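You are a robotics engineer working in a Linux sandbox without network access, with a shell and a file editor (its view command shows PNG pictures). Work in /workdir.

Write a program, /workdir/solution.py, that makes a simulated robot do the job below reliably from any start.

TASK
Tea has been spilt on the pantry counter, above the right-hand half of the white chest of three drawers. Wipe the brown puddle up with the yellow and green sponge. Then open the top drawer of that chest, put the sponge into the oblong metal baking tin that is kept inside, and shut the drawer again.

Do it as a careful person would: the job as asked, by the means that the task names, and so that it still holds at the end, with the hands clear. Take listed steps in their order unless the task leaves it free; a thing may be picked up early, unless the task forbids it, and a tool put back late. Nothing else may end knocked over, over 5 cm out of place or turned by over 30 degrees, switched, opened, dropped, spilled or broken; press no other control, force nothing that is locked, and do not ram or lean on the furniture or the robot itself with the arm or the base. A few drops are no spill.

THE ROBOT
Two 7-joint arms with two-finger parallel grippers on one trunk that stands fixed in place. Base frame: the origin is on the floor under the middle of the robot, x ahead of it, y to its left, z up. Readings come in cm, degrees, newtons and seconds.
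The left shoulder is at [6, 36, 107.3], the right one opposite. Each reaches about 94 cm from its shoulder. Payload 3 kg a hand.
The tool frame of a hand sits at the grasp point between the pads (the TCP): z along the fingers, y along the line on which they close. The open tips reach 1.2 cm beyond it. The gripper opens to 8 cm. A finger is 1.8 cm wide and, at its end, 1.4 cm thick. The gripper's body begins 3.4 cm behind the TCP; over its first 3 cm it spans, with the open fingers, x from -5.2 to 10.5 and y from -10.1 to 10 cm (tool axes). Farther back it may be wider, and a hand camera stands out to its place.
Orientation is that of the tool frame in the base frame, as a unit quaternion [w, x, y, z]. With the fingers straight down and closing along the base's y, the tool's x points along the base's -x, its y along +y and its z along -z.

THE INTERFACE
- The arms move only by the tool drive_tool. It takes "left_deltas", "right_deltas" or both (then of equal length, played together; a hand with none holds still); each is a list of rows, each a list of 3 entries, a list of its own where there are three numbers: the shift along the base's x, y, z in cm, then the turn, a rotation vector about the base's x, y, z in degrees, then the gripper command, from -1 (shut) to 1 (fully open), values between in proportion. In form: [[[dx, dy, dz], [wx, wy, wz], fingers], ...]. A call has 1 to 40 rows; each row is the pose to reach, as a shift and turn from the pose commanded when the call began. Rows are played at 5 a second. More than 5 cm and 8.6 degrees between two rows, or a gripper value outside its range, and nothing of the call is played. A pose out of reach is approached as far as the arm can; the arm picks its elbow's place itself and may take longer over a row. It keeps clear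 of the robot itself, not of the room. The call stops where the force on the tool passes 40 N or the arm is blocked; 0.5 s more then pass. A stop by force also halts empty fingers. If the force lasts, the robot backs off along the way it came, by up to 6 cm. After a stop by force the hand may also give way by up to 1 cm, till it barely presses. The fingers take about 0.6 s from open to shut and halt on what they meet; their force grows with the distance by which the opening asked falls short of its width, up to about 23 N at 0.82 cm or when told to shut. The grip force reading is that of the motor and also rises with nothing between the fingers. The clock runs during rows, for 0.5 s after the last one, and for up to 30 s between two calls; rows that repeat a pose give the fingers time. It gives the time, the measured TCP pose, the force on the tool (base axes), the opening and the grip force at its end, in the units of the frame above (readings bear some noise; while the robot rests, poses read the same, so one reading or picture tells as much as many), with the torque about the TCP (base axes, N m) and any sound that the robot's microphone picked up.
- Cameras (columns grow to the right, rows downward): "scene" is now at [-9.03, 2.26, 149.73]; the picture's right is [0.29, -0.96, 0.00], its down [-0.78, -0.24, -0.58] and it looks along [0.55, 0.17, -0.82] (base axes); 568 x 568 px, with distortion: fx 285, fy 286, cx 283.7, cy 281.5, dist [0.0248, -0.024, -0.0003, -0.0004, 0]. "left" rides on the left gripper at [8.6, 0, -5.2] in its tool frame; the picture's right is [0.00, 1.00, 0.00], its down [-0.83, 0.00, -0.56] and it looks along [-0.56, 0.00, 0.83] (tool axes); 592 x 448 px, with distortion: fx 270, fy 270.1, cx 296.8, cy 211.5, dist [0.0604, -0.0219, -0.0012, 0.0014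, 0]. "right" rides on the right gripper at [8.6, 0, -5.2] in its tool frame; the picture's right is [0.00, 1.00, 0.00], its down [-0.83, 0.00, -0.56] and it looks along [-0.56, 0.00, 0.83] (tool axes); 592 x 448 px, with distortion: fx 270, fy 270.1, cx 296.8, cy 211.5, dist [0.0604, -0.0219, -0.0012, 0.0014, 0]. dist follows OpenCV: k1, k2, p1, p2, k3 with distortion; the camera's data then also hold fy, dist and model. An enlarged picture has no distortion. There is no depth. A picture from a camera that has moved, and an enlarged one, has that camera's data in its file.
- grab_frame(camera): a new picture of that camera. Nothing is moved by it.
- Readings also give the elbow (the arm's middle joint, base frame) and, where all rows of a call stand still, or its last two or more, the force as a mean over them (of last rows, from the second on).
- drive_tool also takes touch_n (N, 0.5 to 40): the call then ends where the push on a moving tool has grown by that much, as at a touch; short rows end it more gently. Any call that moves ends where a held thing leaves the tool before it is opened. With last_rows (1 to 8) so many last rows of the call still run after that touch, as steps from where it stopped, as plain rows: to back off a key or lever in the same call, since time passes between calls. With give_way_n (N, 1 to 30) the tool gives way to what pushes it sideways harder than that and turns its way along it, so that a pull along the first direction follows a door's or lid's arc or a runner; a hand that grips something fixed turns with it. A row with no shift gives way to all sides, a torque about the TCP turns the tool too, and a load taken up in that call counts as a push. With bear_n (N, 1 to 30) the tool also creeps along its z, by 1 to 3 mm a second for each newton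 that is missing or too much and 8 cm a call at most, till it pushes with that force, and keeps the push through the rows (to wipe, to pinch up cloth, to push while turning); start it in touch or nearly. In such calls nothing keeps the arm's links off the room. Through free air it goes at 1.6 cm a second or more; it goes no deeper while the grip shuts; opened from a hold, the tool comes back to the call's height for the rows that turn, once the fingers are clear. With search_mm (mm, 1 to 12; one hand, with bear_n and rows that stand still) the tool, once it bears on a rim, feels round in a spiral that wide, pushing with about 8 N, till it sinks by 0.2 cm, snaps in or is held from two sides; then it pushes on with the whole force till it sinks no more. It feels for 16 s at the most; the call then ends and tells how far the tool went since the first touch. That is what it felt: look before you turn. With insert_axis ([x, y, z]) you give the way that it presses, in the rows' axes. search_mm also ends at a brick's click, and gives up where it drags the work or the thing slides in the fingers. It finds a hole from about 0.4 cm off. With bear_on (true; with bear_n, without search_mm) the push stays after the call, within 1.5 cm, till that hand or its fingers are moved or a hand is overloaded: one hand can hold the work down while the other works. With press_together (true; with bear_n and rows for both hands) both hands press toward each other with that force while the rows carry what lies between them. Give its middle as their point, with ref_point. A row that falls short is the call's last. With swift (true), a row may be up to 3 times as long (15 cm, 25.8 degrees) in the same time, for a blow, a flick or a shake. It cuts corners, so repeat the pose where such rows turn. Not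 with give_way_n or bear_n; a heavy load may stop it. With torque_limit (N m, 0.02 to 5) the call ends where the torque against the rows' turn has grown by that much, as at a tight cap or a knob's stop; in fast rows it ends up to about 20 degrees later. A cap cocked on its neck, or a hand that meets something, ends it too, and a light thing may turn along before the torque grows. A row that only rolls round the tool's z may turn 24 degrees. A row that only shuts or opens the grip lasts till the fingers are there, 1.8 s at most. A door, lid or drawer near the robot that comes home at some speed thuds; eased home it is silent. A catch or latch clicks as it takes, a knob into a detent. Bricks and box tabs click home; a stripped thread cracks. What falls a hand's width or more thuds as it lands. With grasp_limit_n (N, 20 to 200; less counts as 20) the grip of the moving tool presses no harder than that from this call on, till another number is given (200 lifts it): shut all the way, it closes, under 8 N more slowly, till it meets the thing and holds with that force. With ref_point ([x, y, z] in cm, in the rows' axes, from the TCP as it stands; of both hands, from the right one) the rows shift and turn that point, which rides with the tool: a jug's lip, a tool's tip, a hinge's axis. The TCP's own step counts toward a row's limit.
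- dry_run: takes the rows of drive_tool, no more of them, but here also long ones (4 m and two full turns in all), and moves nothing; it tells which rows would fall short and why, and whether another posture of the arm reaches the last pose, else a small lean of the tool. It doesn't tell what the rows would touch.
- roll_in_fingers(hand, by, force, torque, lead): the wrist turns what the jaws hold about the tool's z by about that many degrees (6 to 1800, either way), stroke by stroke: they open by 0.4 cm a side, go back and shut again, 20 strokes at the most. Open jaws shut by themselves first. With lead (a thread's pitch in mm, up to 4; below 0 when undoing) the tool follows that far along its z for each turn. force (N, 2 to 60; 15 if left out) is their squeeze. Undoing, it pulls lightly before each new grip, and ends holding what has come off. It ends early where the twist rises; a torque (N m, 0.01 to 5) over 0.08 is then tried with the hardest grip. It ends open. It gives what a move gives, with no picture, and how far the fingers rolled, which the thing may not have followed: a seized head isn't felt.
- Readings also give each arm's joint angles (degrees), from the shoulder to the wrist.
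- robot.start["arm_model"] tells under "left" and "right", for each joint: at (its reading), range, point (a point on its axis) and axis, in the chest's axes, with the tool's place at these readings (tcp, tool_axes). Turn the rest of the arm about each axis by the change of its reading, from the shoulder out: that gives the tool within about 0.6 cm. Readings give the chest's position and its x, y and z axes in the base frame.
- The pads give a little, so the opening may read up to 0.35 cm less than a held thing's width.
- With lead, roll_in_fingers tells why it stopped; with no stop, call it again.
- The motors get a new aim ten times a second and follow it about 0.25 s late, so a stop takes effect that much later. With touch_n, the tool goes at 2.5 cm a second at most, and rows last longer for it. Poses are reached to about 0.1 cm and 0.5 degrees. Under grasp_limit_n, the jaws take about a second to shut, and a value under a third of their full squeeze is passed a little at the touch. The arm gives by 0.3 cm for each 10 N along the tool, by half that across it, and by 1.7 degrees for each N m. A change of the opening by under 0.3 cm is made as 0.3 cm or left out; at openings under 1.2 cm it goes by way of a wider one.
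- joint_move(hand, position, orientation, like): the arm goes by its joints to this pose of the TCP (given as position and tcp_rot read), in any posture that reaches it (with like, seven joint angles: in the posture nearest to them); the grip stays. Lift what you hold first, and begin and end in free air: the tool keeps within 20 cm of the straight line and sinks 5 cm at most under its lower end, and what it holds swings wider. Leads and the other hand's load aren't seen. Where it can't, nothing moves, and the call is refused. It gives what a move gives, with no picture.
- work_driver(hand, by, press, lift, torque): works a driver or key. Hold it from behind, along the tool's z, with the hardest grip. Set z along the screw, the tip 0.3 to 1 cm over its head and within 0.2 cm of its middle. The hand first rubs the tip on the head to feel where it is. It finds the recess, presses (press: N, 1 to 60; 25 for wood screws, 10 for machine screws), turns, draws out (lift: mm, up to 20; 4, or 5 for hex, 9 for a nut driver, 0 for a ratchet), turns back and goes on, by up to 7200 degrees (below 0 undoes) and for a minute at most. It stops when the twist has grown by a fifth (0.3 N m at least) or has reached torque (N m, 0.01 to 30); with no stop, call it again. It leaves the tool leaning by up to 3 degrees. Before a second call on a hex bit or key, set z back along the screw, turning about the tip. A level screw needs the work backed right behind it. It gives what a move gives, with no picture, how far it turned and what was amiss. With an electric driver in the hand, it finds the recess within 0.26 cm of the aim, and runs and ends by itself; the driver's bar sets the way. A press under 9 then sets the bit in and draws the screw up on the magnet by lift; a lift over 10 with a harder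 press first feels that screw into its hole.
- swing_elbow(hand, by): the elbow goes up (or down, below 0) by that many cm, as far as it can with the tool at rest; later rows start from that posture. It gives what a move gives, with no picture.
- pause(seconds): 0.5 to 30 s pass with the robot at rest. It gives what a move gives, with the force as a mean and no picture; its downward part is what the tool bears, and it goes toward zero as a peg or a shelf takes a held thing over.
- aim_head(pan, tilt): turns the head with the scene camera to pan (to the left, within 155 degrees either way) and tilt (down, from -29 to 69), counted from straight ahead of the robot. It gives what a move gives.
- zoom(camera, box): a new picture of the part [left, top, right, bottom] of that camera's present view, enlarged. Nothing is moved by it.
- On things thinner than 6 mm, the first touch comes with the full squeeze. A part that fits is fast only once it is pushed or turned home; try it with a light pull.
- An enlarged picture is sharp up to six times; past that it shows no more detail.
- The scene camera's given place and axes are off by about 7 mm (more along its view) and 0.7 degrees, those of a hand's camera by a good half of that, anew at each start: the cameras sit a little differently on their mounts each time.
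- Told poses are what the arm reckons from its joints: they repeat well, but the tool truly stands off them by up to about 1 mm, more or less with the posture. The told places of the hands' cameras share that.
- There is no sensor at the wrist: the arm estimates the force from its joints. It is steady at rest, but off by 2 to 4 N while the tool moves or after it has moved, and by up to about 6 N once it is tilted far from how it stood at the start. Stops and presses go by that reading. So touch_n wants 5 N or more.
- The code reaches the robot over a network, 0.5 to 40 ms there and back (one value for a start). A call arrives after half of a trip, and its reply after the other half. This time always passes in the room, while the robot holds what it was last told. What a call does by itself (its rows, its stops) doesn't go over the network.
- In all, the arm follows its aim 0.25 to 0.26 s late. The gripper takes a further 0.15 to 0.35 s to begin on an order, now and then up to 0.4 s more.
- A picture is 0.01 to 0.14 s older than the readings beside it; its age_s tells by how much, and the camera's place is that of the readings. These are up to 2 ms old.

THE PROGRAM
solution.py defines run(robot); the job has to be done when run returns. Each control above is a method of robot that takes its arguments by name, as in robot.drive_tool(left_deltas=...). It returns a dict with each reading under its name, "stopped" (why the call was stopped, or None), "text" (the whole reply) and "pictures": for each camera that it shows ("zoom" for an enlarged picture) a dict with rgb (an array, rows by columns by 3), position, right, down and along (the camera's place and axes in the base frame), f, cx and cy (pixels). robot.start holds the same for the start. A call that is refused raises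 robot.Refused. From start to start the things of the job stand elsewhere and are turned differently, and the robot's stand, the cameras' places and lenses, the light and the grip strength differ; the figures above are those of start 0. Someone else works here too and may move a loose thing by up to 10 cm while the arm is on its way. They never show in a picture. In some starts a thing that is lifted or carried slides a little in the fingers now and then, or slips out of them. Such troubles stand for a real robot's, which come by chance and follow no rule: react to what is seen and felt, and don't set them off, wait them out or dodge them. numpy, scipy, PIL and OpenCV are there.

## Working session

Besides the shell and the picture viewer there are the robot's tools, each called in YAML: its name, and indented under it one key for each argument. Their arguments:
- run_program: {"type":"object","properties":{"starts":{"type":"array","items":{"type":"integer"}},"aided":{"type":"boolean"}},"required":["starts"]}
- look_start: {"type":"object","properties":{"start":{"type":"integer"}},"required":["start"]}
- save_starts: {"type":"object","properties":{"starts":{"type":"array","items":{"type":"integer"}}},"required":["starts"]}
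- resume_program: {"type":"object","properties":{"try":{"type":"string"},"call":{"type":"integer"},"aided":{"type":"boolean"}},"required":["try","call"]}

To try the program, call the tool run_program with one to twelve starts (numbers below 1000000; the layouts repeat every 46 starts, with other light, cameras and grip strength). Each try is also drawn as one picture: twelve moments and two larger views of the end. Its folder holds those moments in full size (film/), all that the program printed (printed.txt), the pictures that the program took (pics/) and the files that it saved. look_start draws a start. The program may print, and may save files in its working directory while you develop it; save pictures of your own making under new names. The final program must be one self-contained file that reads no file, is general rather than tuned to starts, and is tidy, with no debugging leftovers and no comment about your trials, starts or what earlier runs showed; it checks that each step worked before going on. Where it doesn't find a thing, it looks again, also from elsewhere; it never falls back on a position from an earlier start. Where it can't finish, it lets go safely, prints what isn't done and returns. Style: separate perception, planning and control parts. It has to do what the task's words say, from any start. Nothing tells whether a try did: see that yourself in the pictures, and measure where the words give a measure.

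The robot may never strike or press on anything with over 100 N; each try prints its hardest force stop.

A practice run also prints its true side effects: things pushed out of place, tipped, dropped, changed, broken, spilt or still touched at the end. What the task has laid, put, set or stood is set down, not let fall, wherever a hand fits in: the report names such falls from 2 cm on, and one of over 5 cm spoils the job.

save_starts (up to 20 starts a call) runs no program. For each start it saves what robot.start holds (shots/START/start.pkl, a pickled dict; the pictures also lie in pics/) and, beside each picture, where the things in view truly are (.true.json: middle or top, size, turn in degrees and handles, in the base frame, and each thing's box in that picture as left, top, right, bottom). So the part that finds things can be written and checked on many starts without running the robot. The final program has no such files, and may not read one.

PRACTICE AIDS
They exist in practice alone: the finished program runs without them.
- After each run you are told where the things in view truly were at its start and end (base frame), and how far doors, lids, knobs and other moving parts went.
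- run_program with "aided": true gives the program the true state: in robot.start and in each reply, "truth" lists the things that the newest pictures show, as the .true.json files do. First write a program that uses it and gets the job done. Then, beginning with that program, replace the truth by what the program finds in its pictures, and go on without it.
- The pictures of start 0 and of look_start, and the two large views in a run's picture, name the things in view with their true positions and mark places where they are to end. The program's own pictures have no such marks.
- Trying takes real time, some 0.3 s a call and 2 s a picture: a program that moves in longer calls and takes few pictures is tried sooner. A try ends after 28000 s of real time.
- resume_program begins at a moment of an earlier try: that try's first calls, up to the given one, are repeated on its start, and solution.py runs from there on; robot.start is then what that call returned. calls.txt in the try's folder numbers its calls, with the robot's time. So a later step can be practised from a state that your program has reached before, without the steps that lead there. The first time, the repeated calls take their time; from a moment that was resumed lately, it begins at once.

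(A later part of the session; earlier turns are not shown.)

run_program:
  starts: [146,239,330,421,513,611]

```text
start 146: the program ran to its end; ended at 97 s after 31 calls; force stops 0; side effects: spare sponge was laid on the spill, not wiped over it; picture: runs/026_start146/film.png
truly, at the start (base frame, cm): sponge middle [71.2, 17.2, 89.1]; top pantry drawer middle [74.5, 25.3, 67.0], slid to 0.0 (shut 0.0, open 29.6); loaf pan middle [96.4, 16.1, 64.4], turned -135.0 degrees; black tea box middle [57.9, 41.7, 90.3], turned -130.0 degrees; chai tea box middle [51.2, 48.4, 90.3], turned -136.0 degrees; wooden tray middle [63.1, 44.0, 90.4], turned -135.0 degrees; lemon tea box middle [65.5, 49.3, 90.3], turned -133.0 degrees; mint tea box middle [58.8, 56.0, 90.3], turned -139.0 degrees; toaster browning dial middle [99.8, -27.1, 91.3], turned to 100.0 degrees (shut 0.0, open 250.0); toaster cancel button middle [102.5, -21.7, 91.3], slid to -0.0 (shut 0.0, open 0.2); microwave door middle [84.4, -48.3, 98.7], turned to 0.0 degrees (shut 0.0, open 95.0); kettle switch middle [82.8, 27.2, 91.3], turned to 0.0 degrees (shut 0.0, open 14.0); kettle middle [91.3, 22.0, 98.9], turned -135.0 degrees; kettle lid middle [93.3, 24.0, 109.0], turned to -0.0 degrees (shut 0.0, open 82.0)
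truly, at the end (base frame, cm): sponge middle [73.2, 15.0, 89.1]; top pantry drawer middle [74.5, 25.3, 67.0], slid to 0.0 (shut 0.0, open 29.6); loaf pan middle [96.4, 16.1, 64.4], turned -135.0 degrees; chai tea box middle [51.2, 48.4, 90.3], turned -136.0 degrees; black tea box middle [57.9, 41.7, 90.3], turned -130.0 degrees; mint tea box middle [58.8, 56.0, 90.3], turned -139.0 degrees; wooden tray middle [63.1, 44.0, 90.4], turned -135.0 degrees; lemon tea box middle [65.5, 49.3, 90.3], turned -133.0 degrees; microwave timer dial middle [68.1, -61.9, 101.2], turned to 0.0 degrees (shut 0.0, open 180.0); microwave start button middle [67.4, -63.7, 94.9], slid to -0.0 (shut 0.0, open 0.3)
truly, parts that move: top pantry drawer slides from 0 (shut) to 296 (open) mm: 0 at the start, 0 to 0 on the way, 0 at the end; toaster browning dial turns from 0 (shut) to 250 (open) degrees: 100 at the start, 100 to 100 on the way, 100 at the end; toaster cancel button slides from 0 (shut) to 2 (open) mm: -0 at the start, -0 to -0 on the way, -0 at the end; microwave door turns from 0 (shut) to 95 (open) degrees: 0 at the start, 0 to 0 on the way, 0 at the end; kettle switch turns from 0 (shut) to 14 (open) degrees: 0 at the start, 0 to 0 on the way, 0 at the end; kettle lid turns from 0 (shut) to 82 (open) degrees: -0 at the start, -0 to -0 on the way, -0 at the end; microwave stop button slides from 0 (shut) to 3 (open) mm: -0 at the start, -0 to -0 on the way, -0 at the end; microwave start button slides from 0 (shut) to 3 (open) mm: -0 at the start, -0 to -0 on the way, -0 at the end
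Not done: wipe up the tea (neither hand finds a way to take the sponge there); open the drawer; put the sponge into the tin; shut the drawer.

start 239: the program ran to its end; ended at 90 s after 31 calls; force stops 0; side effects: spare sponge was laid on the spill, not wiped over it; picture: runs/026_start239/film.png
truly, at the start (base frame, cm): sponge middle [72.9, 15.2, 89.1]; top pantry drawer middle [74.5, 25.3, 67.0], slid to 0.0 (shut 0.0, open 29.6); loaf pan middle [96.4, 16.1, 64.4], turned -135.0 degrees; black tea box middle [57.9, 41.7, 90.3], turned -130.0 degrees; wooden tray middle [63.1, 44.0, 90.4], turned -135.0 degrees; lemon tea box middle [65.5, 49.3, 90.3], turned -133.0 degrees; chai tea box middle [51.2, 48.4, 90.3], turned -136.0 degrees; mint tea box middle [58.8, 56.0, 90.3], turned -139.0 degrees; kettle switch middle [82.8, 27.2, 91.3], turned to 0.0 degrees (shut 0.0, open 14.0); kettle plug middle [91.9, 48.1, 103.0], turned -45.0 degrees; kettle lid middle [93.3, 24.0, 109.0], turned to -0.0 degrees (shut 0.0, open 82.0); kettle middle [91.3, 22.0, 98.9], turned -135.0 degrees; kettle cord middle [94.9, 34.7, 89.7]
truly, at the end (base frame, cm): sponge middle [73.7, 15.0, 89.1]; top pantry drawer middle [74.5, 25.3, 67.0], slid to 0.0 (shut 0.0, open 29.6); loaf pan middle [96.4, 16.1, 64.4], turned -135.0 degrees; chai tea box middle [51.2, 48.4, 90.3], turned -136.0 degrees; black tea box middle [57.9, 41.7, 90.3], turned -130.0 degrees; mint tea box middle [58.8, 56.0, 90.3], turned -139.0 degrees; wooden tray middle [63.1, 44.0, 90.4], turned -135.0 degrees; lemon tea box middle [65.5, 49.3, 90.3], turned -133.0 degrees; microwave timer dial middle [68.1, -61.9, 101.2], turned to 0.0 degrees (shut 0.0, open 180.0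); microwave start button middle [67.4, -63.7, 94.9], slid to -0.0 (shut 0.0, open 0.3)
truly, parts that move: top pantry drawer slides from 0 (shut) to 296 (open) mm: 0 at the start, 0 to 0 on the way, 0 at the end; kettle switch turns from 0 (shut) to 14 (open) degrees: 0 at the start, 0 to 0 on the way, 0 at the end; kettle lid turns from 0 (shut) to 82 (open) degrees: -0 at the start, -0 to -0 on the way, -0 at the end; microwave timer dial turns from 0 (shut) to 180 (open) degrees: 0 at the start, 0 to 0 on the way, 0 at the end; microwave door turns from 0 (shut) to 95 (open) degrees: 0 at the start, 0 to 0 on the way, 0 at the end; microwave stop button slides from 0 (shut) to 3 (open) mm: -0 at the start, -0 to -0 on the way, -0 at the end; microwave start button slides from 0 (shut) to 3 (open) mm: -0 at the start, -0 to -0 on the way, -0 at the end; toaster browning dial turns from 0 (shut) to 250 (open) degrees: 100 at the start, 100 to 100 on the way, 100 at the end
Not done: wipe up the tea (neither hand finds a way to take the sponge there); open the drawer; put the sponge into the tin; shut the drawer.

start 330: the program ran to its end; ended at 95 s after 30 calls; force stops 0; side effects: spare sponge was laid on the spill, not wiped over it; picture: runs/026_start330/film.png
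truly, at the start (base frame, cm): sponge middle [71.2, 17.2, 89.1]; top pantry drawer middle [74.5, 25.2, 67.0], slid to 0.0 (shut 0.0, open 29.6); loaf pan middle [96.4, 16.1, 64.4], turned -135.0 degrees; chai tea box middle [51.2, 48.4, 90.3], turned -136.0 degrees; black tea box middle [57.9, 41.6, 90.3], turned -130.0 degrees; wooden tray middle [63.1, 44.0, 90.4], turned -135.0 degrees; mint tea box middle [58.8, 56.0, 90.3], turned -139.0 degrees; lemon tea box middle [65.5, 49.3, 90.3], turned -133.0 degrees; kettle lid middle [93.3, 24.0, 109.0], turned to -0.0 degrees (shut 0.0, open 82.0)
truly, at the end (base frame, cm): sponge middle [73.3, 15.0, 89.1]; top pantry drawer middle [74.5, 25.2, 67.0], slid to 0.0 (shut 0.0, open 29.6); loaf pan middle [96.4, 16.1, 64.4], turned -135.0 degrees; chai tea box middle [51.2, 48.4, 90.3], turned -136.0 degrees; black tea box middle [57.9, 41.6, 90.3], turned -130.0 degrees; mint tea box middle [58.8, 56.0, 90.3], turned -139.0 degrees; wooden tray middle [63.1, 44.0, 90.4], turned -135.0 degrees; microwave timer dial middle [68.1, -61.9, 101.2], turned to 0.0 degrees (shut 0.0, open 180.0); lemon tea box middle [65.5, 49.3, 90.3], turned -133.0 degrees; microwave start button middle [67.4, -63.7, 94.9], slid to -0.0 (shut 0.0, open 0.3)
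truly, parts that move: top pantry drawer slides from 0 (shut) to 296 (open) mm: 0 at the start, 0 to 0 on the way, 0 at the end; kettle lid turns from 0 (shut) to 82 (open) degrees: -0 at the start, -0 to -0 on the way, -0 at the end; microwave door turns from 0 (shut) to 95 (open) degrees: 0 at the start, 0 to 0 on the way, 0 at the end; microwave timer dial turns from 0 (shut) to 180 (open) degrees: 0 at the start, 0 to 0 on the way, 0 at the end; microwave start button slides from 0 (shut) to 3 (open) mm: -0 at the start, -0 to -0 on the way, -0 at the end; microwave stop button slides from 0 (shut) to 3 (open) mm: -0 at the start, -0 to -0 on the way, -0 at the end; kettle switch turns from 0 (shut) to 14 (open) degrees: 0 at the start, 0 to 0 on the way, 0 at the end; rice cooker cook button slides from 0 (shut) to 3 (open) mm: -0 at the start, -0 to -0 on the way, -0 at the end
Not done: wipe up the tea (neither hand finds a way to take the sponge there); open the drawer; put the sponge into the tin; shut the drawer.

start 421: the program ran to its end; ended at 514 s after 205 calls; force stops 0; side effects: none; picture: runs/026_start421/film.png
truly, at the start (base frame, cm): sponge middle [65.5, 28.6, 89.1]; top pantry drawer middle [67.5, 32.3, 67.0], slid to 0.0 (shut 0.0, open 29.6); loaf pan middle [89.4, 23.1, 64.4], turned -135.0 degrees; chai tea box middle [44.1, 55.4, 90.3], turned -136.0 degrees; black tea box middle [50.8, 48.7, 90.3], turned -130.0 degrees; wooden tray middle [56.0, 51.1, 90.4], turned -135.0 degrees; mint tea box middle [51.8, 63.1, 90.3], turned -139.0 degrees; lemon tea box middle [58.5, 56.4, 90.3], turned -133.0 degrees; kettle switch middle [75.7, 34.2, 91.3], turned to 0.0 degrees (shut 0.0, open 14.0)
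truly, at the end (base frame, cm): sponge middle [86.6, 26.0, 63.4]; top pantry drawer middle [67.5, 32.3, 67.0], slid to 0.0 (shut 0.0, open 29.6); loaf pan middle [89.4, 23.1, 64.4], turned -135.0 degrees; chai tea box middle [44.1, 55.4, 90.3], turned -136.0 degrees; black tea box middle [50.8, 48.7, 90.3], turned -130.0 degrees; microwave timer dial middle [61.0, -54.8, 101.2], turned to 0.0 degrees (shut 0.0, open 180.0); wooden tray middle [56.0, 51.1, 90.4], turned -135.0 degrees; microwave start button middle [60.3, -56.6, 94.9], slid to -0.0 (shut 0.0, open 0.3); mint tea box middle [51.8, 63.1, 90.3], turned -139.0 degrees; microwave stop button middle [62.9, -54.0, 94.9], slid to -0.0 (shut 0.0, open 0.3); lemon tea box middle [58.5, 56.4, 90.3], turned -133.0 degrees; slotted wooden block middle [52.8, -72.7, 97.5], turned -139.0 degrees
truly, parts that move: top pantry drawer slides from 0 (shut) to 296 (open) mm: 0 at the start, 0 to 221.4 on the way, 0 at the end; kettle switch turns from 0 (shut) to 14 (open) degrees: 0 at the start, 0 to 0 on the way, 0 at the end; microwave timer dial turns from 0 (shut) to 180 (open) degrees: 0 at the start, 0 to 0 on the way, 0 at the end; microwave door turns from 0 (shut) to 95 (open) degrees: 0 at the start, 0 to 0 on the way, 0 at the end; microwave stop button slides from 0 (shut) to 3 (open) mm: -0 at the start, -0 to -0 on the way, -0 at the end; microwave start button slides from 0 (shut) to 3 (open) mm: -0 at the start, -0 to -0 on the way, -0 at the end; toaster browning dial turns from 0 (shut) to 250 (open) degrees: 100 at the start, 100 to 100 on the way, 100 at the end; toaster cancel button slides from 0 (shut) to 2 (open) mm: -0 at the start, -0 to -0 on the way, -0 at the end
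Done.

start 513: the program ran to its end; ended at 313 s after 130 calls; force stops 0; side effects: none; picture: runs/026_start513/film.png
truly, at the start (base frame, cm): sponge middle [65.5, 28.7, 89.1]; top pantry drawer middle [67.5, 32.3, 67.0], slid to 0.0 (shut 0.0, open 29.6); loaf pan middle [89.4, 23.2, 64.4], turned -135.0 degrees; black tea box middle [50.8, 48.7, 90.3], turned -130.0 degrees; chai tea box middle [44.1, 55.4, 90.3], turned -136.0 degrees; wooden tray middle [56.0, 51.1, 90.4], turned -135.0 degrees; lemon tea box middle [58.5, 56.4, 90.3], turned -133.0 degrees; mint tea box middle [51.7, 63.1, 90.3], turned -139.0 degrees; kettle lid middle [86.3, 31.1, 109.0], turned to -0.0 degrees (shut 0.0, open 82.0); kettle middle [84.2, 29.1, 98.9], turned -135.0 degrees; kettle switch middle [75.7, 34.2, 91.3], turned to 0.0 degrees (shut 0.0, open 14.0); rice cooker cook button middle [100.1, 12.2, 100.0], slid to -0.0 (shut 0.0, open 0.3); kettle base middle [86.5, 31.3, 88.6], turned -135.0 degrees; toaster cancel button middle [95.4, -14.6, 91.3], slid to -0.0 (shut 0.0, open 0.2); toaster browning dial middle [92.7, -20.0, 91.3], turned to 100.0 degrees (shut 0.0, open 250.0)
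truly, at the end (base frame, cm): sponge middle [88.6, 24.0, 63.4]; top pantry drawer middle [67.5, 32.3, 67.0], slid to 0.0 (shut 0.0, open 29.6); loaf pan middle [89.4, 23.2, 64.4], turned -135.0 degrees; chai tea box middle [44.1, 55.4, 90.3], turned -136.0 degrees; black tea box middle [50.8, 48.7, 90.3], turned -130.0 degrees; microwave timer dial middle [61.0, -54.8, 101.2], turned to 0.0 degrees (shut 0.0, open 180.0); microwave start button middle [60.3, -56.6, 94.9], slid to -0.0 (shut 0.0, open 0.3); wooden tray middle [56.0, 51.1, 90.4], turned -135.0 degrees; mint tea box middle [51.7, 63.1, 90.3], turned -139.0 degrees; microwave stop button middle [62.9, -54.0, 94.9], slid to -0.0 (shut 0.0, open 0.3); lemon tea box middle [58.5, 56.4, 90.3], turned -133.0 degrees; slotted wooden block middle [52.9, -72.7, 97.5], turned -139.0 degrees
truly, parts that move: top pantry drawer slides from 0 (shut) to 296 (open) mm: 0 at the start, 0 to 227.4 on the way, 0 at the end; kettle lid turns from 0 (shut) to 82 (open) degrees: -0 at the start, -0 to -0 on the way, -0 at the end; kettle switch turns from 0 (shut) to 14 (open) degrees: 0 at the start, 0 to 0 on the way, 0 at the end; rice cooker cook button slides from 0 (shut) to 3 (open) mm: -0 at the start, -0 to -0 on the way, -0 at the end; toaster cancel button slides from 0 (shut) to 2 (open) mm: -0 at the start, -0 to -0 on the way, -0 at the end; toaster browning dial turns from 0 (shut) to 250 (open) degrees: 100 at the start, 100 to 100 on the way, 100 at the end; microwave door turns from 0 (shut) to 95 (open) degrees: 0 at the start, 0 to 0 on the way, 0 at the end; microwave timer dial turns from 0 (shut) to 180 (open) degrees: 0 at the start, 0 to 0 on the way, 0 at the end
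Done.

start 611: the program ran to its end; ended at 280 s after 118 calls; force stops 0; side effects: spare sponge was dropped, not set down; sponge was let fall 5 cm into its place; picture: runs/026_start611/film.png
truly, at the start (base frame, cm): sponge middle [66.5, 25.5, 89.1]; top pantry drawer middle [67.5, 32.3, 67.0], slid to 0.0 (shut 0.0, open 29.6); loaf pan middle [94.3, 24.4, 64.4], turned -41.0 degrees; black tea box middle [50.8, 48.7, 90.3], turned -130.0 degrees; chai tea box middle [44.1, 55.4, 90.3], turned -136.0 degrees; wooden tray middle [56.0, 51.1, 90.4], turned -135.0 degrees; toaster browning dial middle [92.7, -20.0, 91.3], turned to 100.0 degrees (shut 0.0, open 250.0); microwave door middle [77.3, -41.2, 98.7], turned to 0.0 degrees (shut 0.0, open 95.0); toaster cancel button middle [95.4, -14.6, 91.3], slid to -0.0 (shut 0.0, open 0.2); lemon tea box middle [58.5, 56.4, 90.3], turned -133.0 degrees; mint tea box middle [51.8, 63.1, 90.3], turned -139.0 degrees; kettle switch middle [75.7, 34.2, 91.3], turned to 0.0 degrees (shut 0.0, open 14.0); rice cooker cook button middle [100.1, 12.2, 100.0], slid to -0.0 (shut 0.0, open 0.3); toaster lever middle [104.0, -21.5, 100.1], slid to -0.0 (shut 0.0, open 7.6); kettle lid middle [86.3, 31.0, 109.0], turned to -0.0 degrees (shut 0.0, open 82.0)
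truly, at the end (base frame, cm): sponge middle [92.9, 24.3, 65.0]; top pantry drawer middle [67.5, 32.3, 67.0], slid to 0.0 (shut 0.0, open 29.6); loaf pan middle [94.3, 24.4, 64.4], turned -41.0 degrees; chai tea box middle [44.1, 55.4, 90.3], turned -136.0 degrees; black tea box middle [50.8, 48.7, 90.3], turned -130.0 degrees; microwave timer dial middle [61.0, -54.8, 101.2], turned to 0.0 degrees (shut 0.0, open 180.0); microwave start button middle [60.3, -56.6, 94.9], slid to -0.0 (shut 0.0, open 0.3); wooden tray middle [56.0, 51.1, 90.4], turned -135.0 degrees; mint tea box middle [51.8, 63.1, 90.3], turned -139.0 degrees; microwave stop button middle [62.9, -54.0, 94.9], slid to -0.0 (shut 0.0, open 0.3); lemon tea box middle [58.5, 56.4, 90.3], turned -133.0 degrees; slotted wooden block middle [52.8, -72.7, 97.5], turned -139.0 degrees
truly, parts that move: top pantry drawer slides from 0 (shut) to 296 (open) mm: 0 at the start, 0 to 225.3 on the way, 0 at the end; toaster browning dial turns from 0 (shut) to 250 (open) degrees: 100 at the start, 100 to 100 on the way, 100 at the end; microwave door turns from 0 (shut) to 95 (open) degrees: 0 at the start, 0 to 0 on the way, 0 at the end; toaster cancel button slides from 0 (shut) to 2 (open) mm: -0 at the start, -0 to -0 on the way, -0 at the end; kettle switch turns from 0 (shut) to 14 (open) degrees: 0 at the start, 0 to 0 on the way, 0 at the end; rice cooker cook button slides from 0 (shut) to 3 (open) mm: -0 at the start, -0 to -0 on the way, -0 at the end; toaster lever slides from 0 (shut) to 76 (open) mm: -0 at the start, -0 to -0 on the way, -0 at the end; kettle lid turns from 0 (shut) to 82 (open) degrees: -0 at the start, -0 to -0 on the way, -0 at the end
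Done.
```

```bash
cd /workdir && f() { sed -E 's/ q\[[^]]*\]//' | grep -v follow; }; echo == 611; awk '{a[NR]=$0; if($0~/plan .* take_sponge/)l=NR} END{for(i=l-1;i<=l+36;i++)print a[i]}' runs/026_start611/trace.txt | f | cut -c1-420; echo == 421; grep "plan .*sponge\|  sponge\|tea\|match\|Setback\|  tin\|in tin" runs/026_start421/trace.txt | cut -c1-90
```

```text
== 611
plan left take_sponge None
plan right take_sponge 89.2 in 12s (4.5 -6.6 97.2|0.15 -0.09 -0.98|180) (4.5 -6.6 90.2|0.15 -0.09 -0.98|180) (4.5 -6.6 94.6|0.15 -0.09 -0.98|180) (-0.5 -21.4 98.0|0.69 -0.24 -0.68|14) (-0.5 -21.4 75.7|0.69 -0.24 -0.68|14) (2.1 -23.6 75.7|0.69 -0.24 -0.68|14) (2.1 -23.6 70.7|0.69 -0.24 -0.68|14) (2.2 -22.7 73.4|0.69 -0.24 -0.68|14) (2.1 -23.6 75.7|0.69 -0.24 -0.68|14)
  #69 177s r (4.5 -6.6 97.2|0.15 -0.09 -0.98|180) w8.0/0.0 F[-2, -1, -1]  
  view 11 #70 right grasp
  sponge ('(7.90 -6.45 89.10 yaw 0.0)', array([9. , 6.2, 3.2]))
  #71 181s r (4.8 -6.5 90.2|0.15 -0.09 -0.98|180) w8.0/0.0 F[-1, -1, 0] {'touch_n': 7} 
  view 12 #72 right grasp
  match 0.9
  #73 183s r (4.7 -6.5 90.3|0.14 -0.09 -0.99|-180) w3.2/7.9 F[-3, -1, 2]  
  #74 184s r (4.5 -6.6 94.5|0.15 -0.08 -0.98|180) w3.1/6.9 F[-1, -2, -1]  
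  #75 192s r (-0.5 -21.3 98.0|0.69 -0.24 -0.69|14) w3.1/6.3 F[-1, -2, 0]  
  view 13 #76 right stow
  tin None
  #77 202s r (-0.5 -21.4 75.7|0.70 -0.24 -0.68|15) w3.1/6.8 F[-1, -2, 0] {'touch_n': 9} 
  view 14 #78 right _carry
  tin None
  #79 205s r (2.1 -23.5 75.7|0.69 -0.24 -0.68|14) w3.1/6.6 F[-2, -3, 0] {'touch_n': 9} 
  view 15 #80 right _carry
  tin None
  #81 209s r (2.2 -23.6 70.7|0.69 -0.23 -0.68|14) w3.1/6.9 F[-1, -3, 0] {'touch_n': 6} 
  #82 211s r (2.2 -23.6 70.7|0.69 -0.23 -0.68|14) w5.5/2.4 F[-1, -3, 0]  
  #83 213s r (2.2 -23.6 70.7|0.69 -0.23 -0.68|14) w5.8/1.6 F[-1, -3, 0]  
  #84 215s r (2.2 -23.7 70.7|0.69 -0.23 -0.68|14) w6.2/0.8 F[-1, -3, 0]  
  #85 217s r (2.2 -23.7 70.7|0.69 -0.23 -0.68|14) w6.6/0.1 F[-1, -3, 0]  
  #86 218s r (2.2 -23.7 70.6|0.69 -0.23 -0.68|14) w7.0/0.0 F[-2, -3, 0]  
  #87 219s r (2.2 -23.7 70.6|0.69 -0.23 -0.68|14) w7.0/0.1 F[-1, -3, 0]  
  #88 221s r (2.2 -23.7 70.7|0.69 -0.23 -0.68|14) w7.0/0.1 F[-1, -3, 0]  
  #89 222s r (2.2 -23.2 71.6|0.69 -0.23 -0.68|14) w7.0/0.1 F[0, -4, -1]  
  #90 223s r (2.2 -23.3 71.6|0.69 -0.24 -0.68|14) w8.0/0.1 F[-1, -4, 0]  
  #91 224s r (2.2 -23.0 72.5|0.69 -0.23 -0.68|14) w8.0/0.1 F[-2, -2, 0]  
  #92 226s r (2.2 -23.1 72.5|0.69 -0.24 -0.68|14) w8.0/0.0 F[-2, -2, 0]  
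  #93 227s r (2.2 -22.7 73.4|0.70 -0.23 -0.68|14) w8.0/0.0 F[-1, -3, -1]  
  #94 228s r (2.2 -22.7 73.4|0.70 -0.23 -0.68|14) w8.0/0.1 F[-1, -3, -1]  
  #95 233s r (-0.5 -21.3 98.1|0.69 -0.24 -0.68|14) w8.0/0.1 F[-1, -3, 1]  
plan right views 1.9 in 0s (-15.1 -20.2 95.6|-0.13 -0.01 -0.99|3) (-15.1 -20.2 95.6|-0.13 -0.01 -0.99|3)
plan left views 0.8 in 0s (-15.1 -19.8 95.7|-0.13 0.01 -0.99|-3) (-15.1 -19.8 95.7|-0.13 0.01 -0.99|-3)
== 421
  tea 51.7 cm2 (array([  5.4, -21.4]), array([ 15. , -14.5]))
  sponge ('(11.93 -1.25 89.10 yaw 175.2)', array([9. , 6.2, 3.2]))
plan right take_sponge None
plan left take_sponge None
plan right free_sponge None
plan left free_sponge None
plan right free_sponge 6.8 in 1s (11.0 -1.2 95.9|0.45 0.19 -0.87|21) (11.0 -1.2 90.9|0.45 
plan left free_sponge 0.5 in 1s (11.8 -1.3 95.9|0.03 0.03 -1.00|-77) (11.8 -1.3 90.9|0.03 
  sponge ('(12.70 -1.78 89.10 yaw 175.4)', array([9. , 6.2, 3.2]))
plan left take_sponge None
plan right take_sponge None
plan left free_sponge None
plan right free_sponge None
plan left free_sponge 0.7 in 1s (12.7 -1.8 95.9|0.02 0.06 -1.00|-68) (12.7 -1.8 90.9|0.02 
  sponge ('(13.47 -1.55 89.10 yaw 3.1)', array([9. , 6.2, 3.2]))
plan left take_sponge None
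plan right take_sponge None
plan left free_sponge None
plan right free_sponge None
plan left free_sponge 0.7 in 2s (13.4 -1.6 95.9|0.02 0.05 -1.00|-67) (13.4 -1.6 90.9|0.02 
  sponge ('(13.02 -0.82 89.10 yaw 18.4)', array([9. , 6.2, 3.2]))
plan left take_sponge None
plan right take_sponge None
plan left free_sponge 8.6 in 3s (10.2 -1.8 97.1|0.24 0.10 -0.97|18) (10.2 -1.8 90.1|0.52 0
  sponge ('(13.24 -0.47 89.10 yaw 16.4)', array([9. , 6.2, 3.2]))
  sponge None
  sponge None
  sponge ('(13.00 -0.67 89.10 yaw 15.9)', array([9. , 6.2, 3.2]))
  sponge ('(13.05 -0.80 89.10 yaw 17.1)', array([9. , 6.2, 3.2]))
plan left take_sponge None
plan right take_sponge None
plan left free_sponge 13.4 in 3s (10.2 -1.7 97.1|0.24 0.11 -0.97|17) (10.2 -1.7 90.1|0.59 
plan right free_sponge None
  sponge ('(13.16 -0.47 89.10 yaw 16.4)', array([9. , 6.2, 3.2]))
  sponge None
  sponge None
  sponge ('(12.83 -0.65 89.10 yaw 15.4)', array([9. , 6.2, 3.2]))
  sponge None
  sponge None
  sponge ('(12.89 -0.69 89.10 yaw 15.5)', array([9. , 6.2, 3.2]))
plan left take_sponge None
plan right take_sponge None
plan left free_sponge None
plan right free_sponge None
plan left free_sponge 0.6 in 1s (12.9 -0.7 95.9|0.01 0.07 -1.00|-71) (12.9 -0.7 90.9|0.01 
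  sponge ('(11.55 -1.55 89.10 yaw 24.6)', array([9. , 6.2, 3.2]))
plan left take_sponge 27.9 in 5s (10.4 -2.1 97.1|0.24 0.09 -0.97|25) (10.4 -2.1 90.1|0.44 
plan right take_sponge None
  sponge ('(11.66 -1.36 89.10 yaw 24.9)', array([9. , 6.2, 3.2]))
  match 0.95
  tea 0.0 cm2 
  tin (3.00 -22.50 61.40 yaw 89.8)
  in tin False
  sponge ('(7.68 -6.90 89.10 yaw 180.0)', array([9. , 6.2, 3.2]))
plan left take_sponge 32.4 in 11s (7.6 -6.9 96.8|0.26 0.02 -0.97|-0) (7.6 -6.9 89.8|0.51 0
plan right take_sponge 37.8 in 11s (7.6 -6.9 97.1|0.26 0.06 -0.96|-0) (7.6 -6.9 90.1|0.67 
  sponge ('(7.97 -6.53 89.10 yaw 180.0)', array([9. , 6.2, 3.2]))
  match 0.97
  tin (3.00 -22.30 61.40 yaw 90.3)
  tin None
  tin None
  tin (3.00 -22.50 61.40 yaw 90.5)
  in tin True
```

```bash
cd /workdir && ls && wc -l src/*.py && cat src/f_motions.py
```

```text
__pycache__
build.py
cal.py
core.py
devlib.py
diag.py
hH.py
kin.py
lv.py
mont.py
mp.py
pics
pud.py
rect.py
runs
sb.py
shots
sl.py
solution.py
src
src_v1
src_v2
src_v3
start0
sub.py
t1.py
t2.py
t3.py
t4.py
t5.py
t6.py
tab.py
ti.py
to.py
tp.py
tq.py
tt.py
v
wv.py
x1.py
x2.py
x3.py
  105 src/a_head.py
  133 src/b_see.py
  117 src/c_see.py
  242 src/d_model.py
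  132 src/e_search.py
  201 src/f_motions.py
  121 src/g_control.py
  383 src/h_job.py
   60 src/z_dev.py
 1494 total
# ------------------------------------------------------------------------------------------------
# Planning: the motions of the job
# ------------------------------------------------------------------------------------------------
CAMERA_PLACE, CAMERA_TILT = np.array([8.6, 0, -5.2]), 34.0
GRIP_WIDTH, RELEASE_WIDTH, HANDLE_WIDTH = 3.0, 7.0, 2.2
DRAG_DENT = 1.0
FREE_PLACE = np.array([8.0, -6.5])
UP = np.array([0, 0, 1.0])

# How the sponge may be gripped: the hand's lean along it and cant across it, how far from its
# middle, and by how much the fingers open wider than it is.
Grip = namedtuple('Grip', 'lean cant along spare')
WIPING_GRIP = Grip((-10, 32), 10, 1.3, 1.8)
STOWING_GRIP = Grip((-30, 60), 10, 3.2, 1.8)
FETCHING_GRIP = Grip((-30, 50), 20, 3.0, 1.4)


def vectors(x, y, z):
    return np.stack(np.broadcast_arrays(x, y, z), -1).astype(float)


def lifted(poses, height):
    return shifted(poses, np.multiply.outer(height, UP))


def backed(poses, distance):
    return poses @ pose([0, 0, -distance])


def tip_reach(axes, width=0.0):
    """How far the fingertips stand out beyond the TCP toward the chest."""
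    return np.abs(axes[..., 0, :]) @ [0.9, width / 2 + 1.2, 1.2]


def rest_motion(room, base, hand):
    """Draw the hand back beside the robot, out of the way and out of the head's sight."""
    def build(x, y, z):
        rest = base @ pose(vectors(x, y if hand == 'left' else -y, z), tool_axes())
        return [rest, rest], [Leg(room)], [(x - 33) / 10, (y - 45) / 10, (z - 118) / 10]
    return Motion(dict(x=(28, 48), y=(25, 55), z=(110, 128)), build)


def look_motion(room, eye, target):
    """Bring a hand's camera near eye, facing target."""
    def build(n, l, z, swing):
        place = eye + vectors(n, l, z)
        sight = target - place
        tilt = np.degrees(np.arctan2(np.hypot(sight[:, 0], sight[:, 1]), -sight[:, 2]))
        axes = tool_axes(np.degrees(np.arctan2(sight[:, 1], sight[:, 0])) + swing, tilt - CAMERA_TILT)
        look = pose(place - axes @ CAMERA_PLACE, axes)
        return [look, look], [Leg(room)], [n / 3, l / 6, z / 3, swing / 20]
    return Motion(dict(n=(-4, 4), l=(-10, 10), z=(-3, 6), swing=(-25, 25)), build)


def after_pick(room, sponge, onward, grip):
    """Hover over the sponge, take it across its width, lift it and go on with the onward motion."""
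    def build(end, lean, cant, along, depth, rise, **rest):
        facing = sponge.pose @ pose([0, 0, 0], turn('z', 180.0 * (end > 0)))
        spot = vectors(along, 0, sponge.size[2] / 2 - depth)
        grasp = facing @ pose(spot, tool_axes(0, lean, cant))
        hold = Hold(np.linalg.inv(pose(spot, tool_axes(0, lean))), sponge.size)
        corners, legs, demerits = onward.build(lifted(grasp, rise), hold, **rest)
        approach = Leg(room, sponge.size[1] + grip.spare)
        hover = lifted(facing @ pose(spot, tool_axes(0, np.minimum(lean, 15), cant)), 7)
        return ([hover, grasp] + corners, [approach, Leg(room, GRIP_WIDTH, hold, True)] + legs,
                demerits + [cant / 4, along / grip.along, 3 * (depth - 0.9), (rise - 3) / 5])
    reach = min(grip.along, sponge.size[0] / 2 - 1.0)
    ranges = dict(end=(-1, 1), lean=grip.lean, cant=(-grip.cant, grip.cant), along=(-reach, reach),
                  depth=(0.5, 1.2), rise=(2, 8))
    return Motion(ranges | onward.ranges, build)


def in_hand(start, hold, onward):
    """The onward motion for a sponge that is already held."""
    return Motion(onward.ranges, lambda **values: onward.build(start, hold, **values))


def over_counter(start, hold, goal, via_n, via_l):
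    """Corners that carry the held sponge level from start to above goal, turning on the last leg."""
    middle = place_of(start @ hold.pose)
    via = shifted(start, vectors(via_n - middle[..., 0], via_l - middle[..., 1], 0))
    return [start, via, lifted(goal, 2.0)]


def set_down_motion(room):
    """Lay the sponge at the front of the counter, end-on, where either hand can take it."""
    def build(start, hold, via_n, via_l, n, l, yaw):
        rest = pose(vectors(n, l, COUNTER_Z + hold.size[2] / 2), turn('z', yaw)) @ np.linalg.inv(hold.pose)
        corners = over_counter(start, hold, rest, via_n, via_l) + [rest, lifted(rest, 7)]
        legs = [Leg(room, GRIP_WIDTH, hold)] * 2 + [Leg(room, GRIP_WIDTH, hold, True), Leg(room)]
        return corners, legs, [n - FREE_PLACE[0], (l - FREE_PLACE[1]) / 2, yaw / 10, (via_n - n) / 8, (via_l - l) / 15]
    return Motion(dict(via_n=(5, 12), via_l=(-20, -3), n=(7, 10), l=(-9, -3), yaw=(-25, 25)), build)


def drag_motion(room, sponge):
    """Press the fingertips into the sponge's top and slide it to the free front of the counter."""
    def build(heading, pitch, roll, u):
        top = apply(sponge.pose, vectors(u, 0, sponge.size[2] / 2))
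        pressed = pose(top, tool_axes(heading, pitch, roll)) @ pose([0, 0, DRAG_DENT - 1.2])
        dragged = shifted(pressed, [*(FREE_PLACE - sponge.pose[:2, 3]), 0])
        corners = [lifted(pressed, 5), pressed, dragged, lifted(dragged, 5)]
        return corners, [Leg(room, 1.0)] * 3, [u, pitch / 15, roll / 5]
    return Motion(dict(heading=(-100, 100), pitch=(-10, 35), roll=(-15, 15), u=(-2.5, 2.5)), build)


def wipe_motion(room, tea):
    """Rub the sponge to and fro, sideways, over the points of the tea."""
    def build(start, hold, via_n, via_l, heading, tip, bank):
        axes = turn('z', heading)
        local = np.einsum('pj,njk->npk', tea, axes[:, :2, :2])
        (near, right), (far, left) = local.min(1).T, local.max(1).T
        inset = hold.size[0] / 2 - 1.2
        far = np.maximum(far - inset, (near + far) / 2 - 1)
        near = np.minimum(near + inset, far)
        grip = pose([0, 0, 0], axes @ turn('y', tip) @ turn('x', bank)) @ np.linalg.inv(hold.pose)
        strokes = [shifted(grip, (axes @ vectors(u, v, COUNTER_Z + hold.size[2] / 2)[..., None])[..., 0])
                   for u in (near, far) for v in (left + 2, right, left + 2)]
        corners = over_counter(start, hold, strokes[0], via_n, via_l) + strokes + [lifted(strokes[-1], 2.5)]
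        legs = [Leg(room, GRIP_WIDTH, hold)] * 2 + [Leg(room, GRIP_WIDTH, hold, True)] * (len(strokes) + 1)
        return corners, legs, [tip / 2, bank / 2, (via_n - 8) / 6, (via_l + 8) / 20]
    return Motion(dict(via_n=(5, 12), via_l=(-20, -3), heading=(-60, 60), tip=(-4, 4), bank=(-5, 5)), build)


def stow_motion(room, tin):
    """Take the sponge down into the open drawer, lay it into the tin and come back the same way.

    Where the hand does not fit in deep enough, it holds one end and sets the other end down.
    """
    def build(start, hold, u, v, quarter, skew, droop, bank, drop, climb, back, aside):
        nose = -droop * np.linalg.inv(hold.pose)[..., 0, 3]
        flat = turn('z', 90 * np.round(quarter) + skew)
        axes = flat @ turn('y', nose) @ turn('x', bank)
        extent = np.abs(axes) @ hold.size / 2
        middle = vectors(u, v, TIN_FLOOR + extent[:, 2] + drop)
        foot = -np.sign(axes[:, 2]) * hold.size / 2
        settled = middle + np.einsum('nij,nj->ni', axes - flat, foot)
        final = tin @ pose(middle, axes) @ np.linalg.inv(hold.pose)
        closing = final[:, :3, 1]
        clear = shifted(final, 3 * (UP - closing[:, 2:] * closing))
        over = lifted(final, climb)
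        low = shifted(over, vectors(-back, aside, 0))
        high = lifted(low, COUNTER_Z + 1.8 - tin[2, 3] - drop - climb)
        fall = extent[:, 2] + drop - hold.size[2] / 2
        inside = TIN / 2 - TIN_WALL
        play, settled_play = inside - extent - np.abs(middle), inside - np.abs(flat) @ hold.size / 2 - np.abs(settled)
        demerits = [*shortfall(play.T[:2], 1.4, 0.35), *shortfall(settled_play.T[:2], 1.2, 0.2),
                    LIMIT * np.maximum(fall - 0.8, 0) / 3.5, drop, back / 6, aside / 6, bank / 20]
        carry, empty = Leg(room, GRIP_WIDTH, hold), Leg(room, RELEASE_WIDTH)
        return ([start, high, low, over, final, clear, over, low, high],
                [carry] * 3 + [carry._replace(touching=True)] + [empty] * 4, demerits)
    return Motion(dict(u=(-8, 8), v=(-2, 2), quarter=(-0.49, 3.49), skew=(-25, 25), droop=(0, 19),
                       bank=(-35, 35), drop=(0, 2), climb=(5, 10), back=(0, 12), aside=(-2, 9)), build)


def widest_release(room, corners):
    """How far the fingers can open on the way through the corners without nearing anything."""
    poses, _ = interpolate(np.array(corners), 0.5, 5)
    widths = np.linspace(RELEASE_WIDTH, 8, 4)
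    gaps = np.array([hand_gaps(poses[None], Leg(room, width))[..., :FINGER_PARTS].min() for width in widths])
    return widths[gaps >= min(gaps[0], 0.3)].max()


def handle_motion(rooms, opening, wanted):
    """Take a handle from the front, with the fingers over and under its bar, and pull."""
    def build(side, wrist, dip, yaw, travel):
        axes = turn('y', dip) @ turn('z', yaw) @ tool_axes(0, 90) @ turn('z', np.where(wrist > 0, 90, -90))
        bar = vectors(-opening, np.where(side > 0, HANDLE_L, -HANDLE_L), HANDLE_Z)
        beyond = (FRONT_FACE - tip_reach(axes, HANDLE_WIDTH)) / axes[:, 0, 2]
        grasp = pose(bar + beyond[:, None] * axes[:, :, 2], axes)
        pulled = shifted(grasp, vectors(-travel, 0, 0))
        legs = [Leg(rooms(opening), HANDLE_WIDTH, touching=True)] * 2 + [Leg(rooms(opening), HANDLE_WIDTH)]
        demerits = [yaw / 15, (dip - 12) / 10, 4 * np.tanh((wanted - opening - travel) / 4)]
        return [backed(grasp, 6), grasp, pulled, backed(pulled, 4)], legs, demerits
    most = wanted - opening
    return Motion(dict(side=(-1, 1), wrist=(-1, 1), dip=(0, 28), yaw=(-35, 35), travel=(min(most, 9), most)), build)


def hook_motion(rooms, opening, wanted):
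    """Reach over the front of the half-open drawer with shut fingers and draw it out."""
    def build(l, heading, pitch):
        hooked = pose(vectors(FRONT_BACK - opening + 2.6, l, FRONT_TOP - 1.2), tool_axes(heading, pitch))
        pulled = shifted(hooked, [opening - wanted - 1.4, 0, 0])
        clear = shifted(pulled, [1.5, 0, 0])
        legs = [Leg(rooms(opening), 0, touching=True), Leg(rooms(0)[:1], 0)] + [Leg(rooms(wanted), 0, touching=True)] * 2
        return [lifted(hooked, 5), hooked, pulled, clear, lifted(clear, 6)], legs, [heading / 20, pitch / 12]
    return Motion(dict(l=(-22, 22), heading=(-30, 30), pitch=(-5, 25)), build)


def shut_motion(rooms, opening):
    """Push the drawer's front home with shut fingers, leaning them to pass under the counter."""
    def build(l, z, heading, first, last):
        def touching(pitch, gap):
            axes = tool_axes(heading, pitch)
            return pose(vectors(FRONT_FACE - gap - tip_reach(axes), l, z), axes)
        midway = min(opening, 12.0)
        begin, home = touching(first, opening), touching(last, 0)
        ready = shifted(begin, [-2.5, 0, 0])
        corners = [lifted(ready, 4), ready, begin, touching(last, midway), home, shifted(home, [-6, 0, 3])]
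        legs = [Leg(rooms(gap), 0, touching=i > 0) for i, gap in enumerate((opening, opening, midway, 0, 0))]
        return corners, legs, [heading / 30, (last - first) / 25, l / 25, (z - 76) / 2]
    return Motion(dict(l=(-30, 30), z=(74, 77), heading=(-45, 45), first=(0, 70), last=(40, 75)), build)
```

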